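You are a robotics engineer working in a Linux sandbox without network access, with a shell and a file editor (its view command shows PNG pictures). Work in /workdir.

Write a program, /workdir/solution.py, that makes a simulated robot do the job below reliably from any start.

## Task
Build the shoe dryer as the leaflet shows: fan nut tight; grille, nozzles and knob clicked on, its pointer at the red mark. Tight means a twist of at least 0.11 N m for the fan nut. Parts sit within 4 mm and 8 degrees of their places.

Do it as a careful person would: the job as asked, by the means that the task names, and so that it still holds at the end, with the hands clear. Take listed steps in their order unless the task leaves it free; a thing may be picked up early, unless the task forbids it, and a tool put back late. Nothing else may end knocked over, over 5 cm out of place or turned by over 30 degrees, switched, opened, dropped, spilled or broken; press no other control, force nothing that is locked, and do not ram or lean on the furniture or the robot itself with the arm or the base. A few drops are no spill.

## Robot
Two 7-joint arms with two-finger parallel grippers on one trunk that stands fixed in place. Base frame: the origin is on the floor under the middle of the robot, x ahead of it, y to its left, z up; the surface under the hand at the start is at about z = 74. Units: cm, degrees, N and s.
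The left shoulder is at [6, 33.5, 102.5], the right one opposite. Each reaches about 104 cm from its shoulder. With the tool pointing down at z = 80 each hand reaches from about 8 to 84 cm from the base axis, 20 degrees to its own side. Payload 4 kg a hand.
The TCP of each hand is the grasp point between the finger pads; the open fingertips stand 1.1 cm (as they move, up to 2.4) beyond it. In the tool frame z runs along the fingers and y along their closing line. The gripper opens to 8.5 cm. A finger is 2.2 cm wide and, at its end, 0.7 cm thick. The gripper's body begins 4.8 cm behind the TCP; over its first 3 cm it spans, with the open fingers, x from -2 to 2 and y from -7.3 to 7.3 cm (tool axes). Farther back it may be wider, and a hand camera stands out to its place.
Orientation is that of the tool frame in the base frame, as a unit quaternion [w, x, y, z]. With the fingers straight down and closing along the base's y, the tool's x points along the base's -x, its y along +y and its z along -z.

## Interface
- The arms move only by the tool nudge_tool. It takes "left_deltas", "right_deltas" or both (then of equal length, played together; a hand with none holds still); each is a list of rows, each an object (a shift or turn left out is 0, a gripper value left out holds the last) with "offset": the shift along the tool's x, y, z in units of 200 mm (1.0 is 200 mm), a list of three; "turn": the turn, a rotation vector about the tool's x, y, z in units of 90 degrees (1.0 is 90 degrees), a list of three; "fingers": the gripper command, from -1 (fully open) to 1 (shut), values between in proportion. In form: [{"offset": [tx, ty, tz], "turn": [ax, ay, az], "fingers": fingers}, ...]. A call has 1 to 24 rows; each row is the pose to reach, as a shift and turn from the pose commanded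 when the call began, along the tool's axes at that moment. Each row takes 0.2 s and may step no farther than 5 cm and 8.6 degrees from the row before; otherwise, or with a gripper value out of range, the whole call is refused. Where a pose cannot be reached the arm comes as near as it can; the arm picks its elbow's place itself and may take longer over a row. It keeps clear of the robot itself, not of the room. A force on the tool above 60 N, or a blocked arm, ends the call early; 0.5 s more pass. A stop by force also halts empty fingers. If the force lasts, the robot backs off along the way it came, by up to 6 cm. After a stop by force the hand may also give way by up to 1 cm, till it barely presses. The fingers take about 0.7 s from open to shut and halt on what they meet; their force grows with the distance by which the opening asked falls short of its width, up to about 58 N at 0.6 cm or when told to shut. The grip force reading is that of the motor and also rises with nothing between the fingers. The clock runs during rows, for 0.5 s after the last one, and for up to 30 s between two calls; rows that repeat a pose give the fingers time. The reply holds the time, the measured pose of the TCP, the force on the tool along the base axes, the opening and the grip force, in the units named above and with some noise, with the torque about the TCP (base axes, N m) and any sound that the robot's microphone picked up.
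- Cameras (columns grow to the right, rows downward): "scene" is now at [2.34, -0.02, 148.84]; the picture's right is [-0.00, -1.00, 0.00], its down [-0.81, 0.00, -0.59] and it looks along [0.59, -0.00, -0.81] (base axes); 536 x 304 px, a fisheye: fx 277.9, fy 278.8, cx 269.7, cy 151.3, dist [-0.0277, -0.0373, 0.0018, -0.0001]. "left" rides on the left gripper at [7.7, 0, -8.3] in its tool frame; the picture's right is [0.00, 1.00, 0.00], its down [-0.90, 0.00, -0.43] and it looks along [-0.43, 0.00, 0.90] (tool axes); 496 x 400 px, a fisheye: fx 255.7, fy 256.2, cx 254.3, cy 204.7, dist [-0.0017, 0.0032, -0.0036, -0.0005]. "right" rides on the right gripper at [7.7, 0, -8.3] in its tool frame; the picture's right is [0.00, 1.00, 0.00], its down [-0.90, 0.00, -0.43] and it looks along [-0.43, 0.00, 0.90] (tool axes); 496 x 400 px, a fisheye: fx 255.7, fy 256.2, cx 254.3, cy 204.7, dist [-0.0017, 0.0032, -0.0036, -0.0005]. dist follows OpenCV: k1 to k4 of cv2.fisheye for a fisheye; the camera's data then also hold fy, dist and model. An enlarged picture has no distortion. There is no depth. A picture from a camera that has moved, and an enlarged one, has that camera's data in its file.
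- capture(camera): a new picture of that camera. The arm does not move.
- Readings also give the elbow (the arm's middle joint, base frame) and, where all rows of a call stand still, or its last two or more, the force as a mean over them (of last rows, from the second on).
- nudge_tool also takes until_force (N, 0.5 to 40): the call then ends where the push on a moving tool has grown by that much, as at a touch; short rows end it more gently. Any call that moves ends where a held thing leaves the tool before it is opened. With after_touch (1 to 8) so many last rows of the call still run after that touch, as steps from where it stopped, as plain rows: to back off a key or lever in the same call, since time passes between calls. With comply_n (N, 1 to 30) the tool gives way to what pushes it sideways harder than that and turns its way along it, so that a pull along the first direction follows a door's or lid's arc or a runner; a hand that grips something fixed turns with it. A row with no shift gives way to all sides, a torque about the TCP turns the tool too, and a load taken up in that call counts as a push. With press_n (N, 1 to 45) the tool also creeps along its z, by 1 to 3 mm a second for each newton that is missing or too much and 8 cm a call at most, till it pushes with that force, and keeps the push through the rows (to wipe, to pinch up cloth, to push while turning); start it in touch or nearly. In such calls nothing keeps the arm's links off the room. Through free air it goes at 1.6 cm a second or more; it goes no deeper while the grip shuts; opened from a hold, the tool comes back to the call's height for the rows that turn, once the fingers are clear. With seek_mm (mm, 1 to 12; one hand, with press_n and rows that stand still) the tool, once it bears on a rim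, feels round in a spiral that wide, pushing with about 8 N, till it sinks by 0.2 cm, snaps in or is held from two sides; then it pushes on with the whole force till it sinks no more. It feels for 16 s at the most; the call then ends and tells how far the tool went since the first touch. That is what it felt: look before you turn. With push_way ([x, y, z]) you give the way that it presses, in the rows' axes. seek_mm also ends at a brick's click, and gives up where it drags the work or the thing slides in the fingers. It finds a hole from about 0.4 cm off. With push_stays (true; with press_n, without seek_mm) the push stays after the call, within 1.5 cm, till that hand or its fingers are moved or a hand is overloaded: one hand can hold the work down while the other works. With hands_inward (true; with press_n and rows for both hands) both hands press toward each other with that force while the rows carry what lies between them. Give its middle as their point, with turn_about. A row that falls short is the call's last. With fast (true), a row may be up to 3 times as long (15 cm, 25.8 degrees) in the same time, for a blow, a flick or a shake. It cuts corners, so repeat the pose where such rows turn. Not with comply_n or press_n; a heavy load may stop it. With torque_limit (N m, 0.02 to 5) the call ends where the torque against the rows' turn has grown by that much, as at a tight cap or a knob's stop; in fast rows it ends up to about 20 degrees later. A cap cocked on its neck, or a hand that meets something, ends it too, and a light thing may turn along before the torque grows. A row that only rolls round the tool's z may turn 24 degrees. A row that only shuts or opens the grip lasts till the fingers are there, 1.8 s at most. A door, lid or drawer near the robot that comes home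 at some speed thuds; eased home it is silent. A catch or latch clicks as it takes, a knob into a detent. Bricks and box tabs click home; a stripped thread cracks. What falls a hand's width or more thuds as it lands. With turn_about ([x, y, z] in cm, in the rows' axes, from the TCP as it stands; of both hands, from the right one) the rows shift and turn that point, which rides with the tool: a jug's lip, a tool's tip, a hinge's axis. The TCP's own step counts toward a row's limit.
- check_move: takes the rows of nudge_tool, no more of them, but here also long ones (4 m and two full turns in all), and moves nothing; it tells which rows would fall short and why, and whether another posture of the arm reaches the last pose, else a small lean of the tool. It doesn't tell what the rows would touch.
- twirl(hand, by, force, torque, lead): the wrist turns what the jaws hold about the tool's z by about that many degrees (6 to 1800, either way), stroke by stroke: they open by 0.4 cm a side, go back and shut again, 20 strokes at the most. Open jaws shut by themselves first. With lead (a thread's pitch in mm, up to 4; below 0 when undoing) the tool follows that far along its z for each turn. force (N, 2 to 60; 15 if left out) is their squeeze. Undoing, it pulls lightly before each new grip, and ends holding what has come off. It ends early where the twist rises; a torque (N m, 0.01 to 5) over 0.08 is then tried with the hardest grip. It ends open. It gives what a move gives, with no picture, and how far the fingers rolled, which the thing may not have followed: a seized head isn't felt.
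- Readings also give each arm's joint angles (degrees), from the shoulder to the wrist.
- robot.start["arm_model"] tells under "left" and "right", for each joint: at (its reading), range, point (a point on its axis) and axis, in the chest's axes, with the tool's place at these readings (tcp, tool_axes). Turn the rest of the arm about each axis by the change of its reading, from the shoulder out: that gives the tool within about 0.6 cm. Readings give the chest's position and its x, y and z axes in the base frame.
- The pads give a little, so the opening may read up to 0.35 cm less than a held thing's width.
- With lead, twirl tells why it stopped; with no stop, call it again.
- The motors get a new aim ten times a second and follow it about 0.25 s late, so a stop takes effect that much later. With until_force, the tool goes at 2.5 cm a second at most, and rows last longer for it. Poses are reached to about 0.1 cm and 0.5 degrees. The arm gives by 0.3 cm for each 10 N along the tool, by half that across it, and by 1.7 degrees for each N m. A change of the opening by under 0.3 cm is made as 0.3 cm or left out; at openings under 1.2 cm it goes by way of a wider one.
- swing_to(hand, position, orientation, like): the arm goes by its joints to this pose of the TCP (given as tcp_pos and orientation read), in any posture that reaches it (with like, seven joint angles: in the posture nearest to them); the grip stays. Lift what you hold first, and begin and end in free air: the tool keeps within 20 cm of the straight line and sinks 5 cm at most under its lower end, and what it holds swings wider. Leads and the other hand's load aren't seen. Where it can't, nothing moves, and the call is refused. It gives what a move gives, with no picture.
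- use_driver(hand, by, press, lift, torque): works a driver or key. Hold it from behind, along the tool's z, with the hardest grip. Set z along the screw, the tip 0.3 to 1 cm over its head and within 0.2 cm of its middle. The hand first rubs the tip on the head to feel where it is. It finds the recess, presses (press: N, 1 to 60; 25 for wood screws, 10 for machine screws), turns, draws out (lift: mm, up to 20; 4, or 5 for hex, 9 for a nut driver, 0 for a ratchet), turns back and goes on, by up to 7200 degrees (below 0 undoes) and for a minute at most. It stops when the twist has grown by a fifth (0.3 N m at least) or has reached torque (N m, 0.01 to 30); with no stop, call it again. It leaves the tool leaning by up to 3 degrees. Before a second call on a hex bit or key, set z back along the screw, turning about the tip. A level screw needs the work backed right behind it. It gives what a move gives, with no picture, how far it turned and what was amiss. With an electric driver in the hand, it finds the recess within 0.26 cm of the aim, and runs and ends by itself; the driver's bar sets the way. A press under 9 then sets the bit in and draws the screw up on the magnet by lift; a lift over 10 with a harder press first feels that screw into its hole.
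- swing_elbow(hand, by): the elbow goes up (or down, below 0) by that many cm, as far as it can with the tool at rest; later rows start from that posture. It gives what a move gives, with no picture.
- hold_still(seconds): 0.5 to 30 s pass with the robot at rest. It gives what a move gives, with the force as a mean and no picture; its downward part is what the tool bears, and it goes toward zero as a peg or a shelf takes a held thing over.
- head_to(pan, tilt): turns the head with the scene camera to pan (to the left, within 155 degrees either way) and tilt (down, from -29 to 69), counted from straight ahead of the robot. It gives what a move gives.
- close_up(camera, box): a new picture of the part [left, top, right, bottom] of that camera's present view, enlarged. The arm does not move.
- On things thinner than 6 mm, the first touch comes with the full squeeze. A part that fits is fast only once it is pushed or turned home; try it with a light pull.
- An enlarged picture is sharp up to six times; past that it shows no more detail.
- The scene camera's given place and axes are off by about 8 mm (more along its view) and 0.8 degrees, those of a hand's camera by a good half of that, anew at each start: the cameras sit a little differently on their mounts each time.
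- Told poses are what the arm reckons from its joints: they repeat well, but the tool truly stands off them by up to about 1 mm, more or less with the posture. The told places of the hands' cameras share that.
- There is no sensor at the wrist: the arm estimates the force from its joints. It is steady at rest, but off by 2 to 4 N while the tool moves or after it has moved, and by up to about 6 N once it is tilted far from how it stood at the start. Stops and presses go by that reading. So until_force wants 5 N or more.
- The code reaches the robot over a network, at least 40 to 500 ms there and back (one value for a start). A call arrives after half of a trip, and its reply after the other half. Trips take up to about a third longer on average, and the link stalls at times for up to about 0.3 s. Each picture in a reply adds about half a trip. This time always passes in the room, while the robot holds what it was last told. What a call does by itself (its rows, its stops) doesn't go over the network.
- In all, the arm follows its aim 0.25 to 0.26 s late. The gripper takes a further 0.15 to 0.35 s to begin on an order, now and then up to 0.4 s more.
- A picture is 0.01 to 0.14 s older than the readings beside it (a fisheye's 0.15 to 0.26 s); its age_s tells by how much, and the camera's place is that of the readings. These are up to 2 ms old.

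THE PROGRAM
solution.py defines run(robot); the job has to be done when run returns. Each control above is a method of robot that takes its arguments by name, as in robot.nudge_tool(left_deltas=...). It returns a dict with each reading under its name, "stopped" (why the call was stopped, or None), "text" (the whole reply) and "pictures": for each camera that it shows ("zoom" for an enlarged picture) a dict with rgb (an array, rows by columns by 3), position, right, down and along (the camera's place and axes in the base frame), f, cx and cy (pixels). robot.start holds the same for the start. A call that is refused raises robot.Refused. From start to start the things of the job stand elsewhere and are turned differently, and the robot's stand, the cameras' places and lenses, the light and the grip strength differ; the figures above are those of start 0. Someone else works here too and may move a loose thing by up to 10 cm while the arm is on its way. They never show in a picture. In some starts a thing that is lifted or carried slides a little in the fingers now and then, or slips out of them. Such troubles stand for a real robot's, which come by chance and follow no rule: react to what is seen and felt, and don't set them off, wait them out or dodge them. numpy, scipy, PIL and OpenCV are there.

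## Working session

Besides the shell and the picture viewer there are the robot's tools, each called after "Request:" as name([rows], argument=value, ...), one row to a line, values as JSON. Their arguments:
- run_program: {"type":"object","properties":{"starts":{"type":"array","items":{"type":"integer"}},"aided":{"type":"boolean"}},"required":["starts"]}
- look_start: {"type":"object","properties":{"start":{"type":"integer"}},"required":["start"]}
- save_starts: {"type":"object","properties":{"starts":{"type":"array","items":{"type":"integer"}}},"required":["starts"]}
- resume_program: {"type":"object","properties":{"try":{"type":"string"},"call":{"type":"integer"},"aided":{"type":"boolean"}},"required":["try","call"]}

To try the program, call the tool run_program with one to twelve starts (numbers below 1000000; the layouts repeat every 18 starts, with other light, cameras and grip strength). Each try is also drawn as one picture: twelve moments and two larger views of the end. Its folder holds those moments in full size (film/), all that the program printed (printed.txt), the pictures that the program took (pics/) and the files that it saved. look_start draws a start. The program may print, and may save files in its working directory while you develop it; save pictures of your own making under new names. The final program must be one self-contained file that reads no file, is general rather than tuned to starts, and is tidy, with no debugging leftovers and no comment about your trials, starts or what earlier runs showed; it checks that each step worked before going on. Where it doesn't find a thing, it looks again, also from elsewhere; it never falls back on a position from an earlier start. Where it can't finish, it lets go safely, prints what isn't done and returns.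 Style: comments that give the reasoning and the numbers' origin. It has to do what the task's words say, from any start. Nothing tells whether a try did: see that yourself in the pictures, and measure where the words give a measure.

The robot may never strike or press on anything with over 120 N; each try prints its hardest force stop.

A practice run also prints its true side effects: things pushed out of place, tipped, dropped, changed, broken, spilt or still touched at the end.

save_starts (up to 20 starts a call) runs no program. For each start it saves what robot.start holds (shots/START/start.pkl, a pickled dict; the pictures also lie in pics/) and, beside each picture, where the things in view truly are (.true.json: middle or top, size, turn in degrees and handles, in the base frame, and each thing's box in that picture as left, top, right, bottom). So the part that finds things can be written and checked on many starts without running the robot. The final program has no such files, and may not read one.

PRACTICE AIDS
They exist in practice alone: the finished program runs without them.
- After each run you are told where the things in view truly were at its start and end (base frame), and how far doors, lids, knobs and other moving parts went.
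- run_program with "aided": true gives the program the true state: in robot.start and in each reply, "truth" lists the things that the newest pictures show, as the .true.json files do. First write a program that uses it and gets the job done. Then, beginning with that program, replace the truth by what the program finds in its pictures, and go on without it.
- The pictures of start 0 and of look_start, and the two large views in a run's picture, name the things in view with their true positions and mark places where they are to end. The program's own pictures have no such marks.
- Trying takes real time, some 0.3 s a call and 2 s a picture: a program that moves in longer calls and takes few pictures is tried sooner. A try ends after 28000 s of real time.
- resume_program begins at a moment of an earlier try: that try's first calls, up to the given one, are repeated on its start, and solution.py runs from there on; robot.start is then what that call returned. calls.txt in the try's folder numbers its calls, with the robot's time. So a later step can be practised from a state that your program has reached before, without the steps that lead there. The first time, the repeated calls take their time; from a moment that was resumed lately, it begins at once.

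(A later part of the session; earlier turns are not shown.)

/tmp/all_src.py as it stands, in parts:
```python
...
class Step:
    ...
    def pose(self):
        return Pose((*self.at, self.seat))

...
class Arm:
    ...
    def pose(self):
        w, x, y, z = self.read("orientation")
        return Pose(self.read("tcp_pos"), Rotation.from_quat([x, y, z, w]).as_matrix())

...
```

Request:
run_program(starts=[0,1,3,5,7,8,9,11,12,13,15,17], aided=true)

```text
start 0: the program ran to its end; ended at 1944 s after 778 calls; force stops 0; side effects: none; picture: runs/017_start0/film.png
truly, at the start (base frame, cm): fan wheel middle [65.2, -33.7, 76.3], turned -180.0 degrees; dust filter middle [54.5, -31.0, 75.9], turned -90.0 degrees; scent cartridge middle [41.8, -28.1, 77.4], turned 73.0 degrees; lint strainer middle [47.5, 14.0, 75.6], turned -90.0 degrees; long air pipe middle [67.5, 35.0, 81.9], turned -90.0 degrees; lint strainer middle [47.5, 21.0, 75.6], turned -90.0 degrees; long air pipe middle [67.5, 21.0, 81.9], turned -90.0 degrees; lint strainer middle [47.5, 28.0, 75.6], turned -90.0 degrees; short air pipe middle [67.5, 14.0, 79.4], turned -90.0 degrees; lint strainer middle [47.5, 35.0, 75.6], turned -90.0 degrees; short air pipe middle [67.5, 28.0, 79.4], turned -90.0 degrees; fan nut middle [37.8, -40.0, 75.5], turned -140.0 degrees; fan grille middle [64.5, -46.7, 76.7], turned -111.0 degrees; timer knob middle [46.8, -44.6, 75.9], turned 7.0 degrees; blue shoe nozzle middle [57.0, 14.0, 78.0], turned -90.0 degrees; blue shoe nozzle middle [57.0, 29.0, 78.0], turned -90.0 degrees
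truly, at the end (base frame, cm): fan wheel middle [59.1, -7.0, 78.2], turned -150.0 degrees; dust filter middle [59.1, -7.0, 82.0], turned -67.0 degrees; scent cartridge middle [68.8, -6.9, 80.4], turned 90.0 degrees; lint strainer middle [67.5, -17.7, 78.6], turned -136.0 degrees; long air pipe middle [67.5, 35.0, 81.9], turned -90.0 degrees; lint strainer middle [67.6, 3.8, 78.6], turned 154.0 degrees; long air pipe middle [67.5, 21.0, 81.9], turned -90.0 degrees; lint strainer middle [50.5, -17.7, 78.6], turned -6.0 degrees; short air pipe middle [67.5, 14.0, 79.4], turned -90.0 degrees; lint strainer middle [50.6, -17.8, 80.1], turned -17.0 degrees; short air pipe middle [67.5, 28.0, 79.4], turned -90.0 degrees; fan nut middle [59.1, -7.0, 80.3], turned -104.0 degrees; fan grille middle [59.1, -7.0, 83.6], turned -67.0 degrees; timer knob middle [49.3, -7.0, 81.5], turned -89.0 degrees; blue shoe nozzle middle [57.0, 14.0, 78.0], turned -90.0 degrees; blue shoe nozzle middle [57.0, 29.0, 78.0], turned -90.0 degrees
Trouble: the strainer is not home.
Trouble: a strainer may be stuck in its place.
Trouble: the strainer is not home.
Trouble: no strainer is to be seen.
Trouble: no strainer is to be seen.
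Trouble: no strainer is to be seen.
Trouble: no strainer is to be seen.
Trouble: no strainer is to be seen.
Not fitted: strainer, strainer, long pipe, long pipe, short pipe, short pipe, blue nozzle, blue nozzle, orange nozzle, orange nozzle.

start 1: the program ran to its end; ended at 1095 s after 437 calls; force stops 0; side effects: none; picture: runs/017_start1/film.png
truly, at the start (base frame, cm): fan wheel middle [55.8, -27.0, 76.3], turned -57.0 degrees; dust filter middle [44.5, -26.0, 75.9], turned -90.0 degrees; scent cartridge middle [36.0, -33.6, 77.4], turned -111.0 degrees; lint strainer middle [37.5, 19.0, 75.6], turned -90.0 degrees; long air pipe middle [57.5, 40.0, 81.9], turned -90.0 degrees; lint strainer middle [37.5, 26.0, 75.6], turned -90.0 degrees; long air pipe middle [57.5, 26.0, 81.9], turned -90.0 degrees; lint strainer middle [37.5, 33.0, 75.6], turned -90.0 degrees; short air pipe middle [57.5, 19.0, 79.4], turned -90.0 degrees; lint strainer middle [34.4, 41.4, 75.6], turned 35.0 degrees; short air pipe middle [57.5, 33.0, 79.4], turned -90.0 degrees; fan nut middle [30.3, -32.3, 75.5], turned 167.0 degrees; fan grille middle [55.5, -39.5, 76.7], turned -90.0 degrees; timer knob middle [38.9, -41.5, 75.9], turned 10.0 degrees; blue shoe nozzle middle [47.0, 19.0, 78.0], turned -90.0 degrees; blue shoe nozzle middle [47.0, 34.0, 78.0], turned -90.0 degrees
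truly, at the end (base frame, cm): fan wheel middle [49.1, -1.9, 78.2], turned -39.0 degrees; dust filter middle [49.2, -1.9, 82.1], turned -73.0 degrees; scent cartridge middle [58.8, -1.8, 80.4], turned -90.0 degrees; lint strainer middle [57.6, -12.7, 78.6], turned -134.0 degrees; long air pipe middle [57.5, -12.7, 86.4], turned -135.0 degrees; lint strainer middle [57.5, 8.9, 78.6], turned -94.0 degrees; long air pipe middle [57.6, 8.9, 86.4], turned -105.0 degrees; lint strainer middle [40.6, -12.8, 78.6], turned -135.0 degrees; short air pipe middle [40.6, 8.9, 83.9], turned -165.0 degrees; lint strainer middle [40.6, 8.9, 78.6], turned -19.0 degrees; short air pipe middle [40.5, -12.7, 83.9], turned -150.0 degrees; fan nut middle [49.1, -1.9, 80.3], turned 158.0 degrees; fan grille middle [49.1, -1.9, 83.6], turned -60.0 degrees; timer knob middle [39.3, -1.9, 81.5], turned -89.0 degrees; blue shoe nozzle middle [57.5, -12.7, 95.0], turned -150.0 degrees; blue shoe nozzle middle [57.6, 8.9, 95.0], turned 165.0 degrees
Trouble: the fingers did not get the strainer.
The shoe dryer is built.

start 3: the program ran to its end; ended at 1037 s after 516 calls; force stops 0; side effects: none; picture: runs/017_start3/film.png
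truly, at the start (base frame, cm): fan wheel middle [68.7, -15.5, 76.3], turned -179.0 degrees; dust filter middle [54.5, -16.0, 75.9], turned -90.0 degrees; scent cartridge middle [42.2, -13.0, 77.4], turned 142.0 degrees; lint strainer middle [47.5, 29.0, 75.6], turned -90.0 degrees; long air pipe middle [67.5, 50.0, 81.9], turned -90.0 degrees; lint strainer middle [47.5, 36.0, 75.6], turned -90.0 degrees; long air pipe middle [67.5, 36.0, 81.9], turned -90.0 degrees; lint strainer middle [47.5, 43.0, 75.6], turned -90.0 degrees; short air pipe middle [67.5, 29.0, 79.4], turned -90.0 degrees; lint strainer middle [47.5, 50.0, 75.6], turned -90.0 degrees; short air pipe middle [67.5, 43.0, 79.4], turned -90.0 degrees; fan nut middle [57.2, -25.7, 75.5], turned -116.0 degrees; fan grille middle [65.5, -29.5, 76.7], turned -90.0 degrees; timer knob middle [48.7, -33.0, 75.9], turned 151.0 degrees; blue shoe nozzle middle [57.0, 29.0, 78.0], turned -90.0 degrees; blue shoe nozzle middle [57.0, 44.0, 78.0], turned -90.0 degrees
truly, at the end (base frame, cm): fan wheel middle [59.1, 8.0, 78.2], turned -154.0 degrees; dust filter middle [59.2, 8.0, 82.0], turned -70.0 degrees; scent cartridge middle [68.8, 7.9, 80.4], turned -90.0 degrees; lint strainer middle [67.6, -2.7, 78.6], turned -134.0 degrees; long air pipe middle [67.6, -2.7, 86.4], turned -134.0 degrees; lint strainer middle [50.7, 18.8, 78.6], turned -123.0 degrees; long air pipe middle [67.6, 18.8, 86.4], turned -106.0 degrees; lint strainer middle [50.7, -2.8, 78.6], turned -165.0 degrees; short air pipe middle [50.6, 18.9, 83.9], turned -164.0 degrees; lint strainer middle [67.7, 18.9, 78.6], turned -136.0 degrees; short air pipe middle [50.5, -2.8, 83.9], turned -149.0 degrees; fan nut middle [59.1, 8.0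, 80.3], turned -61.0 degrees; fan grille middle [59.1, 8.0, 83.6], turned -90.0 degrees; timer knob middle [49.3, 8.0, 81.5], turned -92.0 degrees; blue shoe nozzle middle [67.6, -2.8, 95.0], turned -44.0 degrees; blue shoe nozzle middle [67.5, 18.8, 95.1], turned 180.0 degrees
Trouble: the fan nut is not home.
Trouble: a part slipped out of the fingers.
Trouble: the orange nozzle is not where it was seen.
The shoe dryer is built.

start 5: the program ran to its end; ended at 1088 s after 497 calls; force stops 0; side effects: none; picture: runs/017_start5/film.png
truly, at the start (base frame, cm): fan wheel middle [56.5, -20.5, 76.3], turned -90.0 degrees; dust filter middle [43.0, -20.4, 75.9], turned -180.0 degrees; scent cartridge middle [32.1, -17.5, 77.4], turned 36.0 degrees; lint strainer middle [31.4, 46.1, 75.6], turned 157.0 degrees; long air pipe middle [60.2, 46.6, 81.9], turned -51.0 degrees; lint strainer middle [37.5, 31.0, 75.6], turned -90.0 degrees; long air pipe middle [57.5, 31.0, 81.9], turned -90.0 degrees; lint strainer middle [37.5, 38.0, 75.6], turned -90.0 degrees; short air pipe middle [57.5, 24.0, 79.4], turned -90.0 degrees; lint strainer middle [37.5, 45.0, 75.6], turned -90.0 degrees; short air pipe middle [57.5, 38.0, 79.4], turned -90.0 degrees; fan nut middle [46.5, -29.3, 75.5], turned 164.0 degrees; fan grille middle [55.5, -34.5, 76.7], turned -90.0 degrees; timer knob middle [38.5, -38.1, 75.9], turned -25.0 degrees; blue shoe nozzle middle [47.0, 24.0, 78.0], turned -90.0 degrees; blue shoe nozzle middle [47.0, 39.0, 78.0], turned -90.0 degrees
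truly, at the end (base frame, cm): fan wheel middle [49.1, 3.0, 78.2], turned -66.0 degrees; dust filter middle [49.2, 3.0, 82.0], turned -156.0 degrees; scent cartridge middle [58.8, 2.9, 80.4], turned 90.0 degrees; lint strainer middle [40.7, -7.8, 78.6], turned 88.0 degrees; long air pipe middle [57.6, -7.8, 86.4], turned -112.0 degrees; lint strainer middle [40.6, 13.8, 78.6], turned -46.0 degrees; long air pipe middle [57.6, 13.9, 86.4], turned -105.0 degrees; lint strainer middle [57.7, 13.8, 78.6], turned -106.0 degrees; short air pipe middle [40.6, 13.8, 83.9], turned -165.0 degrees; lint strainer middle [57.7, -7.8, 78.6], turned -177.0 degrees; short air pipe middle [40.6, -7.7, 83.9], turned -135.0 degrees; fan nut middle [49.1, 3.0, 80.3], turned -144.0 degrees; fan grille middle [49.1, 3.0, 83.6], turned -45.0 degrees; timer knob middle [39.3, 3.0, 81.5], turned -89.0 degrees; blue shoe nozzle middle [57.6, -7.8, 95.0], turned -120.0 degrees; blue shoe nozzle middle [57.6, 13.9, 95.0], turned 180.0 degrees
Trouble: the fingers did not get the knob.
Trouble: a part slipped out of the fingers.
The shoe dryer is built.

start 7: the program ran to its end; ended at 1496 s after 561 calls; force stops 0; side effects: none; picture: runs/017_start7/film.png
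truly, at the start (base frame, cm): fan wheel middle [58.2, -35.8, 76.3], turned -34.0 degrees; dust filter middle [34.1, -44.4, 75.9], turned -78.0 degrees; scent cartridge middle [33.3, -32.1, 77.4], turned 82.0 degrees; lint strainer middle [42.5, 9.0, 75.6], turned -90.0 degrees; long air pipe middle [62.5, 30.0, 81.9], turned -90.0 degrees; lint strainer middle [42.5, 16.0, 75.6], turned -90.0 degrees; long air pipe middle [62.5, 16.0, 81.9], turned -90.0 degrees; lint strainer middle [42.5, 23.0, 75.6], turned -90.0 degrees; short air pipe middle [62.5, 9.0, 79.4], turned -90.0 degrees; lint strainer middle [42.5, 30.0, 75.6], turned -90.0 degrees; short air pipe middle [62.5, 23.0, 79.4], turned -90.0 degrees; fan nut middle [47.0, -33.7, 75.5], turned -144.0 degrees; fan grille middle [60.5, -49.5, 76.7], turned -90.0 degrees; timer knob middle [42.9, -51.9, 75.9], turned 39.0 degrees; blue shoe nozzle middle [52.0, 9.0, 78.0], turned -90.0 degrees; blue shoe nozzle middle [52.0, 24.0, 78.0], turned -90.0 degrees
truly, at the end (base frame, cm): fan wheel middle [54.1, -12.0, 78.2], turned -2.0 degrees; dust filter middle [54.1, -12.0, 82.1], turned -33.0 degrees; scent cartridge middle [33.3, -32.1, 77.4], turned 82.0 degrees; lint strainer middle [42.5, 9.0, 75.6], turned -90.0 degrees; long air pipe middle [62.5, 30.0, 81.9], turned -90.0 degrees; lint strainer middle [42.5, 16.0, 75.6], turned -90.0 degrees; long air pipe middle [62.5, 16.0, 81.9], turned -90.0 degrees; lint strainer middle [42.5, 23.0, 75.6], turned -90.0 degrees; short air pipe middle [62.5, 9.0, 79.4], turned -90.0 degrees; lint strainer middle [35.8, 30.4, 75.6], turned -91.0 degrees; short air pipe middle [62.5, 23.0, 79.4], turned -90.0 degrees; fan nut middle [54.1, -12.0, 80.3],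 turned -93.0 degrees; fan grille middle [54.1, -12.0, 83.5], turned -45.0 degrees; timer knob middle [48.1, -32.5, 75.9], turned 46.0 degrees; blue shoe nozzle middle [52.0, 9.0, 78.0], turned -90.0 degrees; blue shoe nozzle middle [52.0, 24.0, 78.0], turned -90.0 degrees
Trouble: a part slipped out of the fingers.
Trouble: the fingers met something beside the knob.
Trouble: the right arm was held up.
Trouble: the right arm was held up.
Trouble: the right arm was held up.
Trouble: the right arm was held up.
Trouble: the knob is not where it was seen.
Trouble: the knob is not where it was seen.
Not fitted: knob, cartridge, strainer, strainer, strainer, strainer, long pipe, long pipe, short pipe, short pipe, blue nozzle, blue nozzle, orange nozzle, orange nozzle.

start 8: the program ran to its end; ended at 2200 s after 731 calls; force stops 0; side effects: none; picture: runs/017_start8/film.png
truly, at the start (base frame, cm): fan wheel middle [61.5, -30.5, 76.3], turned -90.0 degrees; dust filter middle [34.8, -42.7, 75.9], turned 50.0 degrees; scent cartridge middle [46.1, -36.7, 77.4], turned 54.0 degrees; lint strainer middle [42.5, 14.0, 75.6], turned -90.0 degrees; long air pipe middle [65.9, 35.2, 81.9], turned 43.0 degrees; lint strainer middle [42.5, 21.0, 75.6], turned -90.0 degrees; long air pipe middle [62.5, 21.0, 81.9], turned -90.0 degrees; lint strainer middle [42.5, 28.0, 75.6], turned -90.0 degrees; short air pipe middle [62.5, 14.0, 79.4], turned -90.0 degrees; lint strainer middle [42.5, 35.0, 75.6], turned -90.0 degrees; short air pipe middle [62.5, 28.0, 79.4], turned -90.0 degrees; fan nut middle [50.9, -30.1, 75.5], turned 170.0 degrees; fan grille middle [60.5, -44.5, 76.7], turned -90.0 degrees; timer knob middle [49.5, -45.7, 75.9], turned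 -83.0 degrees; blue shoe nozzle middle [52.0, 14.0, 78.0], turned -90.0 degrees; blue shoe nozzle middle [52.0, 29.0, 78.0], turned -90.0 degrees
truly, at the end (base frame, cm): fan wheel middle [54.0, -7.0, 78.2], turned -80.0 degrees; dust filter middle [34.8, -42.7, 75.9], turned 50.0 degrees; scent cartridge middle [46.1, -36.7, 77.4], turned 54.0 degrees; lint strainer middle [42.5, 14.0, 75.6], turned -90.0 degrees; long air pipe middle [65.9, 35.2, 81.9], turned 43.0 degrees; lint strainer middle [42.5, 21.0, 75.6], turned -90.0 degrees; long air pipe middle [62.5, 21.0, 81.9], turned -90.0 degrees; lint strainer middle [42.5, 28.0, 75.6], turned -90.0 degrees; short air pipe middle [62.5, 14.0, 79.4], turned -90.0 degrees; lint strainer middle [42.5, 35.0, 75.6], turned -90.0 degrees; short air pipe middle [62.5, 28.0, 79.4], turned -90.0 degrees; fan nut middle [54.1, -7.0, 81.0], turned 77.0 degrees; fan grille middle [60.5, -44.5, 76.7], turned -90.0 degrees; timer knob middle [49.5, -45.7, 75.9], turned -83.0 degrees; blue shoe nozzle middle [52.0, 14.0, 78.0], turned -90.0 degrees; blue shoe nozzle middle [52.0, 29.0, 78.0], turned -90.0 degrees
Trouble: a part slipped out of the fingers.
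Trouble: the fan nut is not home.
Trouble: no fan nut is to be seen.
Trouble: no fan nut is to be seen.
Trouble: no fan nut is to be seen.
Trouble: no fan nut is to be seen.
Trouble: no fan nut is to be seen.
Trouble: no fan nut is to be seen.
Trouble: no fan nut is to be seen.
ttempt(self.advance, step)
  File "solution.py", line 1548, in attempt
    self.recover()
    ~~~~~~~~~~~~^^
  File "solution.py", line 1540, in recover
    self.robot.hold_still(seconds=3)
    ~~~~~~~~~~~~~~~~~~~~~^^^^^^^^^^^
  File "solution.py", line 1597, in f
    if _S['clock']>_CAP: raise RuntimeError('time cap')
                         ^^^^^^^^^^^^^^^^^^^^^^^^^^^^^^
RuntimeError: time cap

start 9: the program ran to its end; ended at 891 s after 408 calls; force stops 0; side effects: none; picture: runs/017_start9/film.png
truly, at the start (base frame, cm): fan wheel middle [32.1, -37.9, 76.3], turned -24.0 degrees; dust filter middle [38.5, -51.7, 75.9], turned -145.0 degrees; scent cartridge middle [56.4, -36.8, 77.4], turned 53.0 degrees; lint strainer middle [42.5, 9.0, 75.6], turned -90.0 degrees; long air pipe middle [63.2, 32.6, 82.0], turned -3.0 degrees; lint strainer middle [42.5, 16.0, 75.6], turned -90.0 degrees; long air pipe middle [62.5, 16.0, 81.9], turned -90.0 degrees; lint strainer middle [42.5, 23.0, 75.6], turned -90.0 degrees; short air pipe middle [62.5, 9.0, 79.4], turned -90.0 degrees; lint strainer middle [44.0, 31.6, 75.6], turned -177.0 degrees; short air pipe middle [62.5, 23.0, 79.4], turned -90.0 degrees; fan nut middle [50.6, -55.3, 75.5], turned 171.0 degrees; fan grille middle [60.5, -49.5, 76.7], turned -90.0 degrees; timer knob middle [45.9, -40.4, 75.9], turned 178.0 degrees; blue shoe nozzle middle [52.0, 9.0, 78.0], turned -90.0 degrees; blue shoe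 nozzle middle [52.0, 24.0, 78.0], turned -90.0 degrees
truly, at the end (base frame, cm): fan wheel middle [54.1, -12.0, 78.2], turned 18.0 degrees; dust filter middle [54.1, -12.0, 82.1], turned -87.0 degrees; scent cartridge middle [63.8, -11.9, 80.4], turned 90.0 degrees; lint strainer middle [45.6, -22.7, 78.6], turned -135.0 degrees; long air pipe middle [62.5, -1.1, 86.4], turned -31.0 degrees; lint strainer middle [62.6, -22.8, 78.6], turned -104.0 degrees; long air pipe middle [62.6, -22.8, 86.4], turned -119.0 degrees; lint strainer middle [62.6, -1.2, 78.6], turned -104.0 degrees; short air pipe middle [45.5, -1.1, 83.9], turned -90.0 degrees; lint strainer middle [45.5, -1.1, 78.6], turned 155.0 degrees; short air pipe middle [45.6, -22.8, 83.9], turned -134.0 degrees; fan nut middle [54.1, -12.0, 80.3], turned -152.0 degrees; fan grille middle [54.1, -12.0, 83.6], turned -45.0 degrees; timer knob middle [44.3, -12.0, 81.5], turned -90.0 degrees; blue shoe nozzle middle [62.6, -22.8, 95.0], turned -150.0 degrees; blue shoe nozzle middle [62.5, -1.1, 95.0], turned -30.0 degrees
The shoe dryer is built.

start 11: the program ran to its end; ended at 1008 s after 449 calls; force stops 0; side effects: none; picture: runs/017_start11/film.png
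truly, at the start (base frame, cm): fan wheel middle [57.2, -29.2, 76.3], turned -116.0 degrees; dust filter middle [42.7, -47.3, 75.9], turned -95.0 degrees; scent cartridge middle [46.0, -40.0, 77.4], turned 1.0 degrees; lint strainer middle [47.5, 14.0, 75.6], turned -90.0 degrees; long air pipe middle [67.5, 35.0, 81.9], turned -90.0 degrees; lint strainer middle [47.5, 21.0, 75.6], turned -90.0 degrees; long air pipe middle [67.5, 21.0, 81.9], turned -90.0 degrees; lint strainer middle [47.5, 28.0, 75.6], turned -90.0 degrees; short air pipe middle [67.5, 14.0, 79.4], turned -90.0 degrees; lint strainer middle [47.5, 35.0, 75.6], turned -90.0 degrees; short air pipe middle [67.5, 28.0, 79.4], turned -90.0 degrees; fan nut middle [42.7, -33.0, 75.5], turned -168.0 degrees; fan grille middle [66.6, -41.8, 76.7], turned -172.0 degrees; timer knob middle [52.8, -39.3, 75.9], turned 133.0 degrees; blue shoe nozzle middle [57.0, 14.0, 78.0], turned -90.0 degrees; blue shoe nozzle middle [57.0, 29.0, 78.0], turned -90.0 degrees
truly, at the end (base frame, cm): fan wheel middle [59.1, -7.0, 78.2], turned -84.0 degrees; dust filter middle [59.2, -6.9, 82.1], turned -20.0 degrees; scent cartridge middle [68.8, -6.9, 80.4], turned -90.0 degrees; lint strainer middle [67.6, -17.7, 78.6], turned -134.0 degrees; long air pipe middle [67.7, 3.9, 86.4], turned -120.0 degrees; lint strainer middle [67.6, 3.8, 78.6], turned 150.0 degrees; long air pipe middle [67.6, -17.7, 86.4], turned -166.0 degrees; lint strainer middle [50.7, -17.8, 78.6], turned -14.0 degrees; short air pipe middle [50.6, 3.8, 83.9], turned -74.0 degrees; lint strainer middle [50.7, 3.8, 78.6], turned -130.0 degrees; short air pipe middle [50.6, -17.7, 83.9], turned -135.0 degrees; fan nut middle [59.1, -7.0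, 80.3], turned -101.0 degrees; fan grille middle [59.1, -7.0, 83.6], turned -128.0 degrees; timer knob middle [49.3, -7.0, 81.5], turned -90.0 degrees; blue shoe nozzle middle [67.6, -17.7, 95.0], turned -135.0 degrees; blue shoe nozzle middle [67.6, 3.9, 95.1], turned -45.0 degrees
The shoe dryer is built.

start 12: the program ran to its end; ended at 1056 s after 412 calls; force stops 0; side effects: none; picture: runs/017_start12/film.png
truly, at the start (base frame, cm): fan wheel middle [55.3, -26.0, 76.3], turned 33.0 degrees; dust filter middle [27.8, -25.4, 75.9], turned 54.0 degrees; scent cartridge middle [36.0, -34.9, 77.4], turned 14.0 degrees; lint strainer middle [37.5, 19.0, 75.6], turned -90.0 degrees; long air pipe middle [54.1, 42.6, 81.9], turned 58.0 degrees; lint strainer middle [61.0, 42.5, 75.6], turned 117.0 degrees; long air pipe middle [57.5, 26.0, 81.9], turned -90.0 degrees; lint strainer middle [37.5, 33.0, 75.6], turned -90.0 degrees; short air pipe middle [57.5, 19.0, 79.4], turned -90.0 degrees; lint strainer middle [39.8, 42.1, 75.6], turned -99.0 degrees; short air pipe middle [57.5, 33.0, 79.4], turned -90.0 degrees; fan nut middle [37.8, -41.0, 75.5], turned -145.0 degrees; fan grille middle [55.5, -39.5, 76.7], turned -90.0 degrees; timer knob middle [46.4, -46.2, 75.9], turned 174.0 degrees; blue shoe nozzle middle [47.0, 19.0, 78.0], turned -90.0 degrees; blue shoe nozzle middle [47.0, 34.0, 78.0], turned -90.0 degrees
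truly, at the end (base frame, cm): fan wheel middle [49.1, -1.9, 78.2], turned 51.0 degrees; dust filter middle [49.1, -2.0, 82.0], turned 88.0 degrees; scent cartridge middle [58.8, -1.9, 80.4], turned 90.0 degrees; lint strainer middle [57.6, -12.7, 78.6], turned -133.0 degrees; long air pipe middle [57.5, -12.8, 86.4], turned -1.0 degrees; lint strainer middle [40.6, 8.8, 78.6], turned -115.0 degrees; long air pipe middle [57.5, 8.9, 86.4], turned -105.0 degrees; lint strainer middle [57.6, 8.8, 78.6], turned -105.0 degrees; short air pipe middle [40.5, 8.8, 83.9], turned -165.0 degrees; lint strainer middle [40.6, -12.8, 78.6], turned -137.0 degrees; short air pipe middle [40.5, -12.7, 83.9], turned -150.0 degrees; fan nut middle [49.1, -2.0, 80.3], turned -64.0 degrees; fan grille middle [49.1, -2.0, 83.6], turned -60.0 degrees; timer knob middle [39.3, -2.0, 81.5], turned -92.0 degrees; blue shoe nozzle middle [57.5, -12.8, 95.0], turned -150.0 degrees; blue shoe nozzle middle [57.5, 8.9, 95.0], turned 165.0 degrees
The shoe dryer is built.

start 13: the program ran to its end; ended at 1051 s after 447 calls; force stops 0; side effects: none; picture: runs/017_start13/film.png
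truly, at the start (base frame, cm): fan wheel middle [57.0, -19.4, 76.3], turned 95.0 degrees; dust filter middle [28.0, -27.6, 75.9], turned -114.0 degrees; scent cartridge middle [31.1, -16.0, 77.4], turned -27.0 degrees; lint strainer middle [37.5, 24.0, 75.6], turned -90.0 degrees; long air pipe middle [53.6, 46.4, 81.9], turned 81.0 degrees; lint strainer middle [37.5, 31.0, 75.6], turned -90.0 degrees; long air pipe middle [57.5, 31.0, 81.9], turned -90.0 degrees; lint strainer middle [37.5, 38.0, 75.6], turned -90.0 degrees; short air pipe middle [57.5, 24.0, 79.4], turned -90.0 degrees; lint strainer middle [37.3, 46.9, 75.6], turned -1.0 degrees; short air pipe middle [67.9, 47.1, 75.8], turned -87.0 degrees; fan nut middle [37.5, -37.8, 75.5], turned -80.0 degrees; fan grille middle [54.1, -37.6, 76.7], turned 68.0 degrees; timer knob middle [37.4, -31.9, 75.9], turned -82.0 degrees; blue shoe nozzle middle [47.0, 24.0, 78.0], turned -90.0 degrees; blue shoe nozzle middle [47.0, 39.0, 78.0], turned -90.0 degrees
truly, at the end (base frame, cm): fan wheel middle [49.1, 3.1, 78.2], turned 111.0 degrees; dust filter middle [49.1, 3.0, 82.0], turned -70.0 degrees; scent cartridge middle [58.7, 3.0, 80.4], turned 90.0 degrees; lint strainer middle [57.5, -7.8, 78.6], turned -127.0 degrees; long air pipe middle [57.5, -7.8, 86.4], turned 22.0 degrees; lint strainer middle [40.6, 13.8, 78.6], turned -105.0 degrees; long air pipe middle [57.5, 13.9, 86.4], turned -105.0 degrees; lint strainer middle [40.6, -7.7, 78.6], turned -164.0 degrees; short air pipe middle [40.6, -7.7, 83.9], turned 173.0 degrees; lint strainer middle [57.6, 13.8, 78.6], turned -67.0 degrees; short air pipe middle [40.5, 13.9, 83.9], turned -141.0 degrees; fan nut middle [49.1, 3.0, 80.3],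 turned 16.0 degrees; fan grille middle [49.1, 3.0, 83.6], turned 114.0 degrees; timer knob middle [39.3, 3.0, 81.5], turned -88.0 degrees; blue shoe nozzle middle [57.5, -7.8, 95.0], turned -120.0 degrees; blue shoe nozzle middle [57.5, 13.9, 95.0], turned -180.0 degrees
The shoe dryer is built.

start 15: the program ran to its end; ended at 900 s after 434 calls; force stops 0; side effects: none; picture: runs/017_start15/film.png
truly, at the start (base frame, cm): fan wheel middle [50.0, -24.0, 76.3], turned -81.0 degrees; dust filter middle [28.4, -34.7, 75.9], turned 158.0 degrees; scent cartridge middle [38.7, -36.3, 77.4], turned -70.0 degrees; lint strainer middle [37.5, 19.0, 75.6], turned -90.0 degrees; long air pipe middle [57.5, 40.0, 81.9], turned -90.0 degrees; lint strainer middle [37.5, 26.0, 75.6], turned -90.0 degrees; long air pipe middle [57.5, 26.0, 81.9], turned -90.0 degrees; lint strainer middle [37.5, 33.0, 75.6], turned -90.0 degrees; short air pipe middle [57.5, 19.0, 79.4], turned -90.0 degrees; lint strainer middle [37.5, 40.0, 75.6], turned -90.0 degrees; short air pipe middle [57.5, 33.0, 79.4], turned -90.0 degrees; fan nut middle [39.5, -22.0, 75.5], turned -169.0 degrees; fan grille middle [55.5, -39.5, 76.7], turned -90.0 degrees; timer knob middle [39.6, -27.6, 75.9], turned -73.0 degrees; blue shoe nozzle middle [47.0, 19.0, 78.0], turned -90.0 degrees; blue shoe nozzle middle [47.0, 34.0, 78.0], turned -90.0 degrees
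truly, at the end (base frame, cm): fan wheel middle [49.1, -2.0, 78.2], turned -67.0 degrees; dust filter middle [49.1, -2.0, 82.0], turned -157.0 degrees; scent cartridge middle [58.8, -1.9, 80.4], turned -90.0 degrees; lint strainer middle [57.5, -12.7, 78.6], turned -124.0 degrees; long air pipe middle [57.5, -12.8, 86.4], turned -135.0 degrees; lint strainer middle [57.5, 8.8, 78.6], turned -90.0 degrees; long air pipe middle [57.5, 8.8, 86.4], turned -105.0 degrees; lint strainer middle [40.5, 8.8, 78.6], turned -110.0 degrees; short air pipe middle [40.5, 8.8, 83.9], turned -165.0 degrees; lint strainer middle [40.5, -12.7, 78.6], turned 179.0 degrees; short air pipe middle [40.5, -12.7, 83.9], turned -151.0 degrees; fan nut middle [49.1, -2.0, 80.3], turned -134.0 degrees; fan grille middle [49.1, -2.0, 83.6], turned -60.0 degrees; timer knob middle [39.3, -2.0, 81.5], turned -88.0 degrees; blue shoe nozzle middle [57.5, -12.8, 95.0], turned -135.0 degrees; blue shoe nozzle middle [57.5, 8.8, 95.0], turned 165.0 degrees
Trouble: the fingers did not get the strainer.
The shoe dryer is built.

start 17: the program ran to its end; ended at 1089 s after 458 calls; force stops 0; side effects: none; picture: runs/017_start17/film.png
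truly, at the start (base frame, cm): fan wheel middle [61.5, -20.5, 76.3], turned -90.0 degrees; dust filter middle [49.5, -21.0, 75.9], turned -90.0 degrees; scent cartridge middle [44.1, -33.6, 77.4], turned -64.0 degrees; lint strainer middle [42.5, 24.0, 75.6], turned -90.0 degrees; long air pipe middle [62.5, 45.0, 81.9], turned -90.0 degrees; lint strainer middle [42.5, 31.0, 75.6], turned -90.0 degrees; long air pipe middle [62.5, 31.0, 81.9], turned -90.0 degrees; lint strainer middle [42.5, 38.0, 75.6], turned -90.0 degrees; short air pipe middle [62.5, 24.0, 79.4], turned -90.0 degrees; lint strainer middle [42.5, 45.0, 75.6], turned -90.0 degrees; short air pipe middle [62.5, 38.0, 79.4], turned -90.0 degrees; fan nut middle [40.1, -27.4, 75.5], turned 104.0 degrees; fan grille middle [62.7, -36.5, 76.7], turned 85.0 degrees; timer knob middle [52.1, -38.6, 75.9], turned -159.0 degrees; blue shoe nozzle middle [52.0, 24.0, 78.0], turned -90.0 degrees; blue shoe nozzle middle [52.0, 39.0, 78.0], turned -90.0 degrees
truly, at the end (base frame, cm): fan wheel middle [54.1, 3.1, 78.2], turned -79.0 degrees; dust filter middle [54.1, 3.0, 82.1], turned -62.0 degrees; scent cartridge middle [63.8, 3.2, 80.4], turned -90.0 degrees; lint strainer middle [62.6, -7.7, 78.6], turned -119.0 degrees; long air pipe middle [62.6, -7.7, 86.4], turned -165.0 degrees; lint strainer middle [45.6, 13.9, 78.6], turned -104.0 degrees; long air pipe middle [62.5, 13.9, 86.4], turned -111.0 degrees; lint strainer middle [45.7, -7.7, 78.6], turned -168.0 degrees; short air pipe middle [45.5, 13.8, 83.9], turned -165.0 degrees; lint strainer middle [62.6, 13.9, 78.6], turned -134.0 degrees; short air pipe middle [45.6, -7.8, 83.9], turned -136.0 degrees; fan nut middle [54.1, 3.0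, 80.3], turned -174.0 degrees; fan grille middle [54.1, 3.0, 83.6], turned 130.0 degrees; timer knob middle [44.3, 3.0, 81.5], turned -92.0 degrees; blue shoe nozzle middle [62.6, -7.7, 95.0], turned -120.0 degrees; blue shoe nozzle middle [62.5, 13.9, 95.0], turned -180.0 degrees
The shoe dryer is built.
```

```bash
cd /workdir; cat > dev/lg.sh <<'E'
#!/bin/bash
# lg.sh run from to : compact log between call numbers
awk -v a=$2 -v b=$3 '{n=substr($1,2)+0} n>=a&&n<=b' /workdir/runs/$1/log.txt | sed 's/stopped in row [0-9]* ([a-z]* hand): //; s/the force on the tool changed by as much as was asked.*/touch/; s/nudge_tool //; s/ \[-\?0.0, -\?0.0, -\?0.0\]//; s/the commanded pose.*//' | cut -c1-${4:-190}
E
chmod +x dev/lg.sh; grep -n "TROUBLE" runs/017_start{0,7,8,3,5,1,15}/log.txt | cut -c1-170
```

```text
runs/017_start0/log.txt:131:[248 603s] TROUBLE Trouble the strainer is not home ['advance', 'install']
runs/017_start0/log.txt:168:[321 756s] TROUBLE Trouble a strainer may be stuck in its place ['advance']
runs/017_start0/log.txt:186:[364 873s] TROUBLE Trouble the strainer is not home ['advance', 'install']
runs/017_start0/log.txt:236:[449 1066s] TROUBLE Trouble no strainer is to be seen ['advance']
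runs/017_start0/log.txt:291:[541 1328s] TROUBLE Trouble no strainer is to be seen ['advance']
runs/017_start0/log.txt:340:[628 1553s] TROUBLE Trouble no strainer is to be seen ['advance']
runs/017_start0/log.txt:383:[709 1740s] TROUBLE Trouble no strainer is to be seen ['advance']
runs/017_start0/log.txt:414:[776 1907s] TROUBLE Trouble no strainer is to be seen ['advance']
runs/017_start7/log.txt:76:[146 486s] TROUBLE Trouble a part slipped out of the fingers ['advance', 'install', 'carry', 'travel', 'go', 'follow', 'nudge']
runs/017_start7/log.txt:121:[210 641s] TROUBLE Trouble the fingers met something beside the knob ['advance', 'pick']
runs/017_start7/log.txt:148:[257 758s] TROUBLE Trouble the right arm was held up ['advance', 'pick', 'travel', 'go']
runs/017_start7/log.txt:191:[318 909s] TROUBLE Trouble the right arm was held up ['advance', 'pick', 'travel', 'go']
runs/017_start7/log.txt:234:[379 1057s] TROUBLE Trouble the right arm was held up ['advance', 'pick', 'travel', 'go']
runs/017_start7/log.txt:277:[440 1204s] TROUBLE Trouble the right arm was held up ['advance', 'pick', 'travel', 'go']
runs/017_start7/log.txt:321:[500 1347s] TROUBLE Trouble the knob is not where it was seen ['advance', 'pick']
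runs/017_start7/log.txt:365:[559 1488s] TROUBLE Trouble the knob is not where it was seen ['advance', 'pick']
runs/017_start8/log.txt:26:[85 194s] TROUBLE Trouble a part slipped out of the fingers ['advance', 'install', 'secure', 'press', 'lean_on', 'nudge']
runs/017_start8/log.txt:64:[152 338s] TROUBLE Trouble the fan nut is not home ['advance', 'install']
runs/017_start8/log.txt:102:[229 563s] TROUBLE Trouble no fan nut is to be seen ['advance']
runs/017_start8/log.txt:140:[306 818s] TROUBLE Trouble no fan nut is to be seen ['advance']
runs/017_start8/log.txt:191:[396 1101s] TROUBLE Trouble no fan nut is to be seen ['advance']
runs/017_start8/log.txt:235:[480 1368s] TROUBLE Trouble no fan nut is to be seen ['advance']
runs/017_start8/log.txt:273:[559 1628s] TROUBLE Trouble no fan nut is to be seen ['advance']
runs/017_start8/log.txt:318:[645 1897s] TROUBLE Trouble no fan nut is to be seen ['advance']
runs/017_start8/log.txt:362:[730 2166s] TROUBLE Trouble no fan nut is to be seen ['advance']
runs/017_start3/log.txt:34:[83 172s] TROUBLE Trouble the fan nut is not home ['advance', 'install']
runs/017_start3/log.txt:139:[286 680s] TROUBLE Trouble a part slipped out of the fingers ['advance', 'install', 'carry', 'travel', 'go', 'follow', 'nudge']
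runs/017_start3/log.txt:231:[452 937s] TROUBLE Trouble the orange nozzle is not where it was seen ['advance', 'install', 'pick']
runs/017_start5/log.txt:72:[155 484s] TROUBLE Trouble the fingers did not get the knob ['advance', 'install', 'pick']
runs/017_start5/log.txt:112:[250 650s] TROUBLE Trouble a part slipped out of the fingers ['advance', 'install', 'carry', 'travel', 'go', 'follow', 'nudge']
runs/017_start1/log.txt:104:[204 623s] TROUBLE Trouble the fingers did not get the strainer ['advance', 'install', 'pick']
runs/017_start15/log.txt:120:[234 585s] TROUBLE Trouble the fingers did not get the strainer ['advance', 'install', 'pick']
```

```bash
cd /workdir; dev/lg.sh 017_start0 230 262 | grep -v "examine\|identify orange"; echo ...; dev/lg.sh 017_start0 263 366 | grep -v "fit identify"; echo; echo START8;  dev/lg.sh 017_start8 51 160 | grep -v "identify orange"
```

```text
[230 566s]   fit pick strainer score 0.85 shown 1.00 n 470 moved [0.02, 0.1, 0.01] err[0.13, 0.02, 0.09] truetilt 0
[233 573s]   gripped 3.2
[237 581s]   fit see_load strainer score 0.87 shown 1.00 n 207 moved [0.0, 0.01, 0.01] [0.1, 0.1, 0.0] err[-0.04, -0.05, 0.08] truetilt 1
[237 581s]   fit aim dryer score 0.54 shown 0.18 n 98 moved [-0.18, -0.19, 0.0] [0.0, 0.0, -0.1] [59.12, -7.19, 80.43]
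[239 585s]     {'until_force': 9} z 84.89 F [-1.4, -1.4, -1.2] touch
[240 593s]     {'press_n': 10, 'seek_mm': 4} z 84.5 F [-1.3, -0.6, -0.9] it sank and bears again, or is held from two sides; 
[240 593s]   inserted gap 3.38 xy [-0.39, 0.37] home True
[243 596s]   fit identify strainer score 0.38 shown 0.77 n 317 moved [0.02, -0.12, 0.65] err[0.16, -0.31, -2.61] truetilt 23
[243 596s]   inspect None
[246 601s]     {'until_force': 9} z 85.41 F [-1.7, -1.9, 0.6] touch
[247 603s]   pressed proud 3.47
[248 603s]   fit identify strainer score 0.43 shown 0.76 n 305 moved [0.01, 0.01, 0.78] err[0.16, -0.18, -2.39] truetilt 20
[248 603s]   inspect None
[248 603s] TROUBLE Trouble the strainer is not home ['advance', 'install']
...
[268 631s]   fit refined dryer score 0.62 shown 0.41 n 1862 moved [-0.03, 0.16, 0.0] [0.0, 0.0, -0.1] [59.09, -7.03, 80.43]
[268 631s]  try_place
[270 639s]   inspect None
[273 644s]     {'until_force': 9} z 84.91 F [1.3, -1.7, 3.8] touch
[274 646s]   pressed proud 3.13
[275 646s]   inspect None
[275 646s]  examine strainer [74.3, -17.3, 75.9] tilt 83
[282 665s]  examined [74.2, -17.4, 75.2] score 0.35 tilt 99 err[6.73, 0.45, -3.36] truetilt 0
[282 665s]  examine strainer [74.3, -15.2, 75.9] tilt 83
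[288 676s]  examined [74.2, -13.0, 74.9] score 0.36 tilt 102 err[6.74, 4.84, -3.7] truetilt 0
[288 676s]  examine strainer [74.3, -12.4, 75.9] tilt 82
[295 690s]  examined [74.4, -10.5, 74.8] score 0.46 tilt 82 err[6.89, 7.3, -3.79] truetilt 0
[295 690s]  examine strainer [93.1, -37.1, 76.4] tilt 76
[301 721s]  examined [91.6, -38.0, 77.0] score 0.32 tilt 83 err[24.07, -20.23, -1.59] truetilt 0
[301 721s] survey: missing ['strainer'] dryer [59.09, -7.03, 80.43] -0.05 odd []
[321 756s]   fit refined dryer score 0.60 shown 0.34 n 3064 moved [0.01, -0.0, 0.0] [59.1, -7.03, 80.43]
[321 756s] survey: missing ['strainer'] dryer [59.1, -7.03, 80.43] -0.05 odd []
[321 756s] == step 8 strainer
[321 756s] TROUBLE Trouble a strainer may be stuck in its place ['advance']
[342 816s]   fit refined dryer score 0.64 shown 0.41 n 1858 moved [0.02, 0.02, 0.0] [59.11, -7.01, 80.43]
[342 816s] survey: missing [] dryer [59.11, -7.01, 80.43] -0.07 odd []
[342 816s] == step 8 strainer
[342 816s]  plan left tilt 10 merit -1.2 from [47.6, 35.0, 74.9] ptilt 0 to [50.7, -17.8, 81.5]
[346 831s]   fit pick strainer score 0.90 shown 1.00 n 472 moved [0.03, 0.04, 0.0] err[0.15, 0.02, 0.09] truetilt 0
[349 838s]   gripped 3.2
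[353 846s]   fit see_load strainer score 0.87 shown 1.00 n 210 moved [0.03, 0.0, -0.04] [-0.3, -0.3, 0.0] err[0.04, -0.0, 0.04] truetilt 0
[353 846s]   fit aim dryer score 0.58 shown 0.17 n 97 moved [0.03, -0.15, 0.0] [59.14, -7.16, 80.43]
[355 850s]     {'until_force': 9} z 84.82 F [-1.4, -0.4, 0.2] touch
[356 862s]     {'press_n': 10, 'seek_mm': 4} z 84.5 F [-1.0, -1.4, -0.5] it sank and bears again, or is held from two sides; 
[356 862s]   inserted gap 3.35 xy [-0.23, 0.29] home True
[359 866s]   inspect None
[362 871s]     {'until_force': 9} z 84.36 F [-0.9, -0.5, 0.2] touch
[363 873s]   pressed proud 2.43
[364 873s]   inspect None
[364 873s] TROUBLE Trouble the strainer is not home ['advance', 'install']

START8
[51 134s]  examined [57.3, 36.7, 77.6] score 0.70 tilt 90 
[51 134s] survey: missing [] dryer [54.02, -7.08, 80.38] -0.02 odd [('orange nozzle', [57.3, 36.7, 77.6], 90, '')]
[51 134s] == step 0 fan wheel
[51 134s]  plan right tilt 0 merit -0.6 from [61.5, -30.6, 74.9] ptilt 0 to [54.0, -7.1, 76.8]
[55 146s]   fit pick fan wheel score 0.87 shown 1.00 n 495 moved [-0.01, -0.05, 0.03] err[-0.0, -0.18, 0.01] truetilt 0
[58 153s]   gripped 2.11
[61 158s]   fit see_load fan wheel score 0.79 shown 0.85 n 316 moved [0.06, -0.06, 0.04] [-0.1, 0.2, 0.0] err[0.04, -0.16, -0.0] truetilt 1
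[61 158s]   fit aim dryer score 0.53 shown 0.46 n 262 moved [0.07, -0.09, 0.0] [0.0, 0.0, -0.2] [54.1, -7.17, 80.38]
[67 169s]   leaned gap -0.31 click False lastF [-3.7, -1.1, 16.3]
[67 169s]   inserted gap -0.31 xy [0.09, 0.06] home False
[70 173s]   fit identify fan wheel score 0.83 shown 0.80 n 394 moved [0.03, -0.01, 0.02] err[0.03, -0.19, -0.0] truetilt 0
[70 173s]   fit identify fan wheel score 0.39 shown 0.80 n 397 moved [0.08, 0.01, -0.37] err[0.08, -0.17, 0.71] truetilt 0
[70 173s]   fit identify fan wheel score 0.31 shown 0.86 n 426 moved [0.06, -0.01, 0.55] err[0.05, -0.18, 2.73] truetilt 0
[70 173s]   fit identify fan wheel score 0.37 shown 0.85 n 424 moved [0.08, 0.03, -0.24] err[0.07, -0.14, 3.04] truetilt 0
[70 173s]   inspect proud 0.02
[73 180s]     {'until_force': 9} z 82.0 F [0.7, -0.9, 2.3] touch
[85 194s]     {} z 82.0 F [0.4, 1.5, -0.2] the held thing left the tool; 
[85 194s] TROUBLE Trouble a part slipped out of the fingers ['advance', 'install', 'secure', 'press', 'lean_on', 'nudge']
[106 230s]   fit refined dryer score 0.53 shown 0.59 n 2675 moved [-0.04, 0.11, 0.0] [0.0, 0.0, 0.2] [54.06, -7.06, 80.38]
[106 230s]  try_place
[108 249s]   fit identify fan wheel score 0.82 shown 0.77 n 379 moved [0.06, -0.16, 0.07] err[0.01, -0.22, 0.05] truetilt 0
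[108 249s]   fit identify fan wheel score 0.55 shown 0.73 n 358 moved [0.16, -0.0, -0.69] err[0.12, -0.06, 0.39] truetilt 0
[108 249s]   fit identify fan wheel score 0.28 shown 0.84 n 415 moved [0.15, -0.0, 0.51] err[0.11, -0.06, 2.69] truetilt 0
[108 249s]   fit identify fan wheel score 0.31 shown 0.85 n 420 moved [0.11, 0.02, 0.01] err[0.07, -0.04, 3.29] truetilt 0
[108 249s]   inspect proud 0.07
[111 256s]     {'until_force': 9} z 81.99 F [-1.2, -0.9, 3.6] touch
[122 268s]   leaned gap -0.02 click False lastF [-14.5, -8.3, 50.8]
[123 271s]   pressed proud -0.02
[124 271s]   fit identify fan wheel score 0.84 shown 0.81 n 403 moved [0.02, -0.18, 0.03] err[0.08, -0.24, 0.01] truetilt 0
[124 271s]   fit identify fan wheel score 0.54 shown 0.78 n 386 moved [0.19, 0.03, -0.58] err[0.25, -0.03, 0.5] truetilt 0
[124 271s]   fit identify fan wheel score 0.32 shown 0.85 n 424 moved [0.12, 0.01, 0.63] err[0.18, -0.05, 2.81] truetilt 0
[124 271s]   fit identify fan wheel score 0.33 shown 0.93 n 462 moved [-0.03, -0.03, -0.13] err[0.02, -0.09, 3.15] truetilt 0
[124 271s]   inspect proud 0.03
[124 271s]  examine orange nozzle [55.8, 36.6, 77.4] tilt 88
[131 291s]  examined [55.7, 36.6, 77.6] score 0.68 tilt 89 
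[131 291s] survey: missing [] dryer [54.06, -7.06, 80.38] -0.02 odd [('orange nozzle', [55.7, 36.6, 77.6], 89, '')]
[131 291s] == step 1 fan nut
[131 291s]  plan right tilt 0 merit -1.5 from [50.9, -30.2, 74.9] ptilt 0 to [54.1, -7.1, 79.6]
[135 301s]   fit pick fan nut score 0.87 shown 1.00 n 240 moved [-0.02, -0.06, -0.0] err[0.01, -0.18, 0.03] truetilt 0
[138 308s]   gripped 2.22
[141 314s]   fit see_load fan nut score 0.76 shown 0.98 n 92 moved [0.0, -0.06, -0.02] [1.2, -2.1, -0.0] err[-0.04, -0.16, -0.0] truetilt 0
[141 314s]   fit aim dryer score 0.54 shown 0.53 n 309 moved [0.07, -0.09, 0.0] [0.0, 0.0, -0.2] [54.13, -7.15, 80.38]
[143 318s]     {'until_force': 9} z 83.21 F [-0.3, -1.4, 1.4] touch
[144 326s]     twirl {'hand': 'right', 'by': 90, 'force': 30, 'torque': 0.05, 'lead': 1.25} z 83.21 F [1.4, -0.7, -1.8] fingers rolled: 90.0
[144 326s]   inserted gap 0.73 xy [-0.04, 0.0] home False
[147 330s]   fit identify fan nut score 0.46 shown 0.80 n 180 moved [-0.06, -0.05, -0.25] err[-0.03, -0.2, -0.97] truetilt 0
[147 330s]   inspect None
[150 335s]     {'until_force': 9} z 84.03 F [-0.9, -1.2, 1.9] touch
[151 338s]   pressed proud 0.69
[152 338s]   fit identify fan nut score 0.45 shown 0.81 n 176 moved [-0.02, -0.04, -0.23] err[0.01, -0.19, -0.95] truetilt 0
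[152 338s]   inspect None
[152 338s] TROUBLE Trouble the fan nut is not home ['advance', 'install']
```

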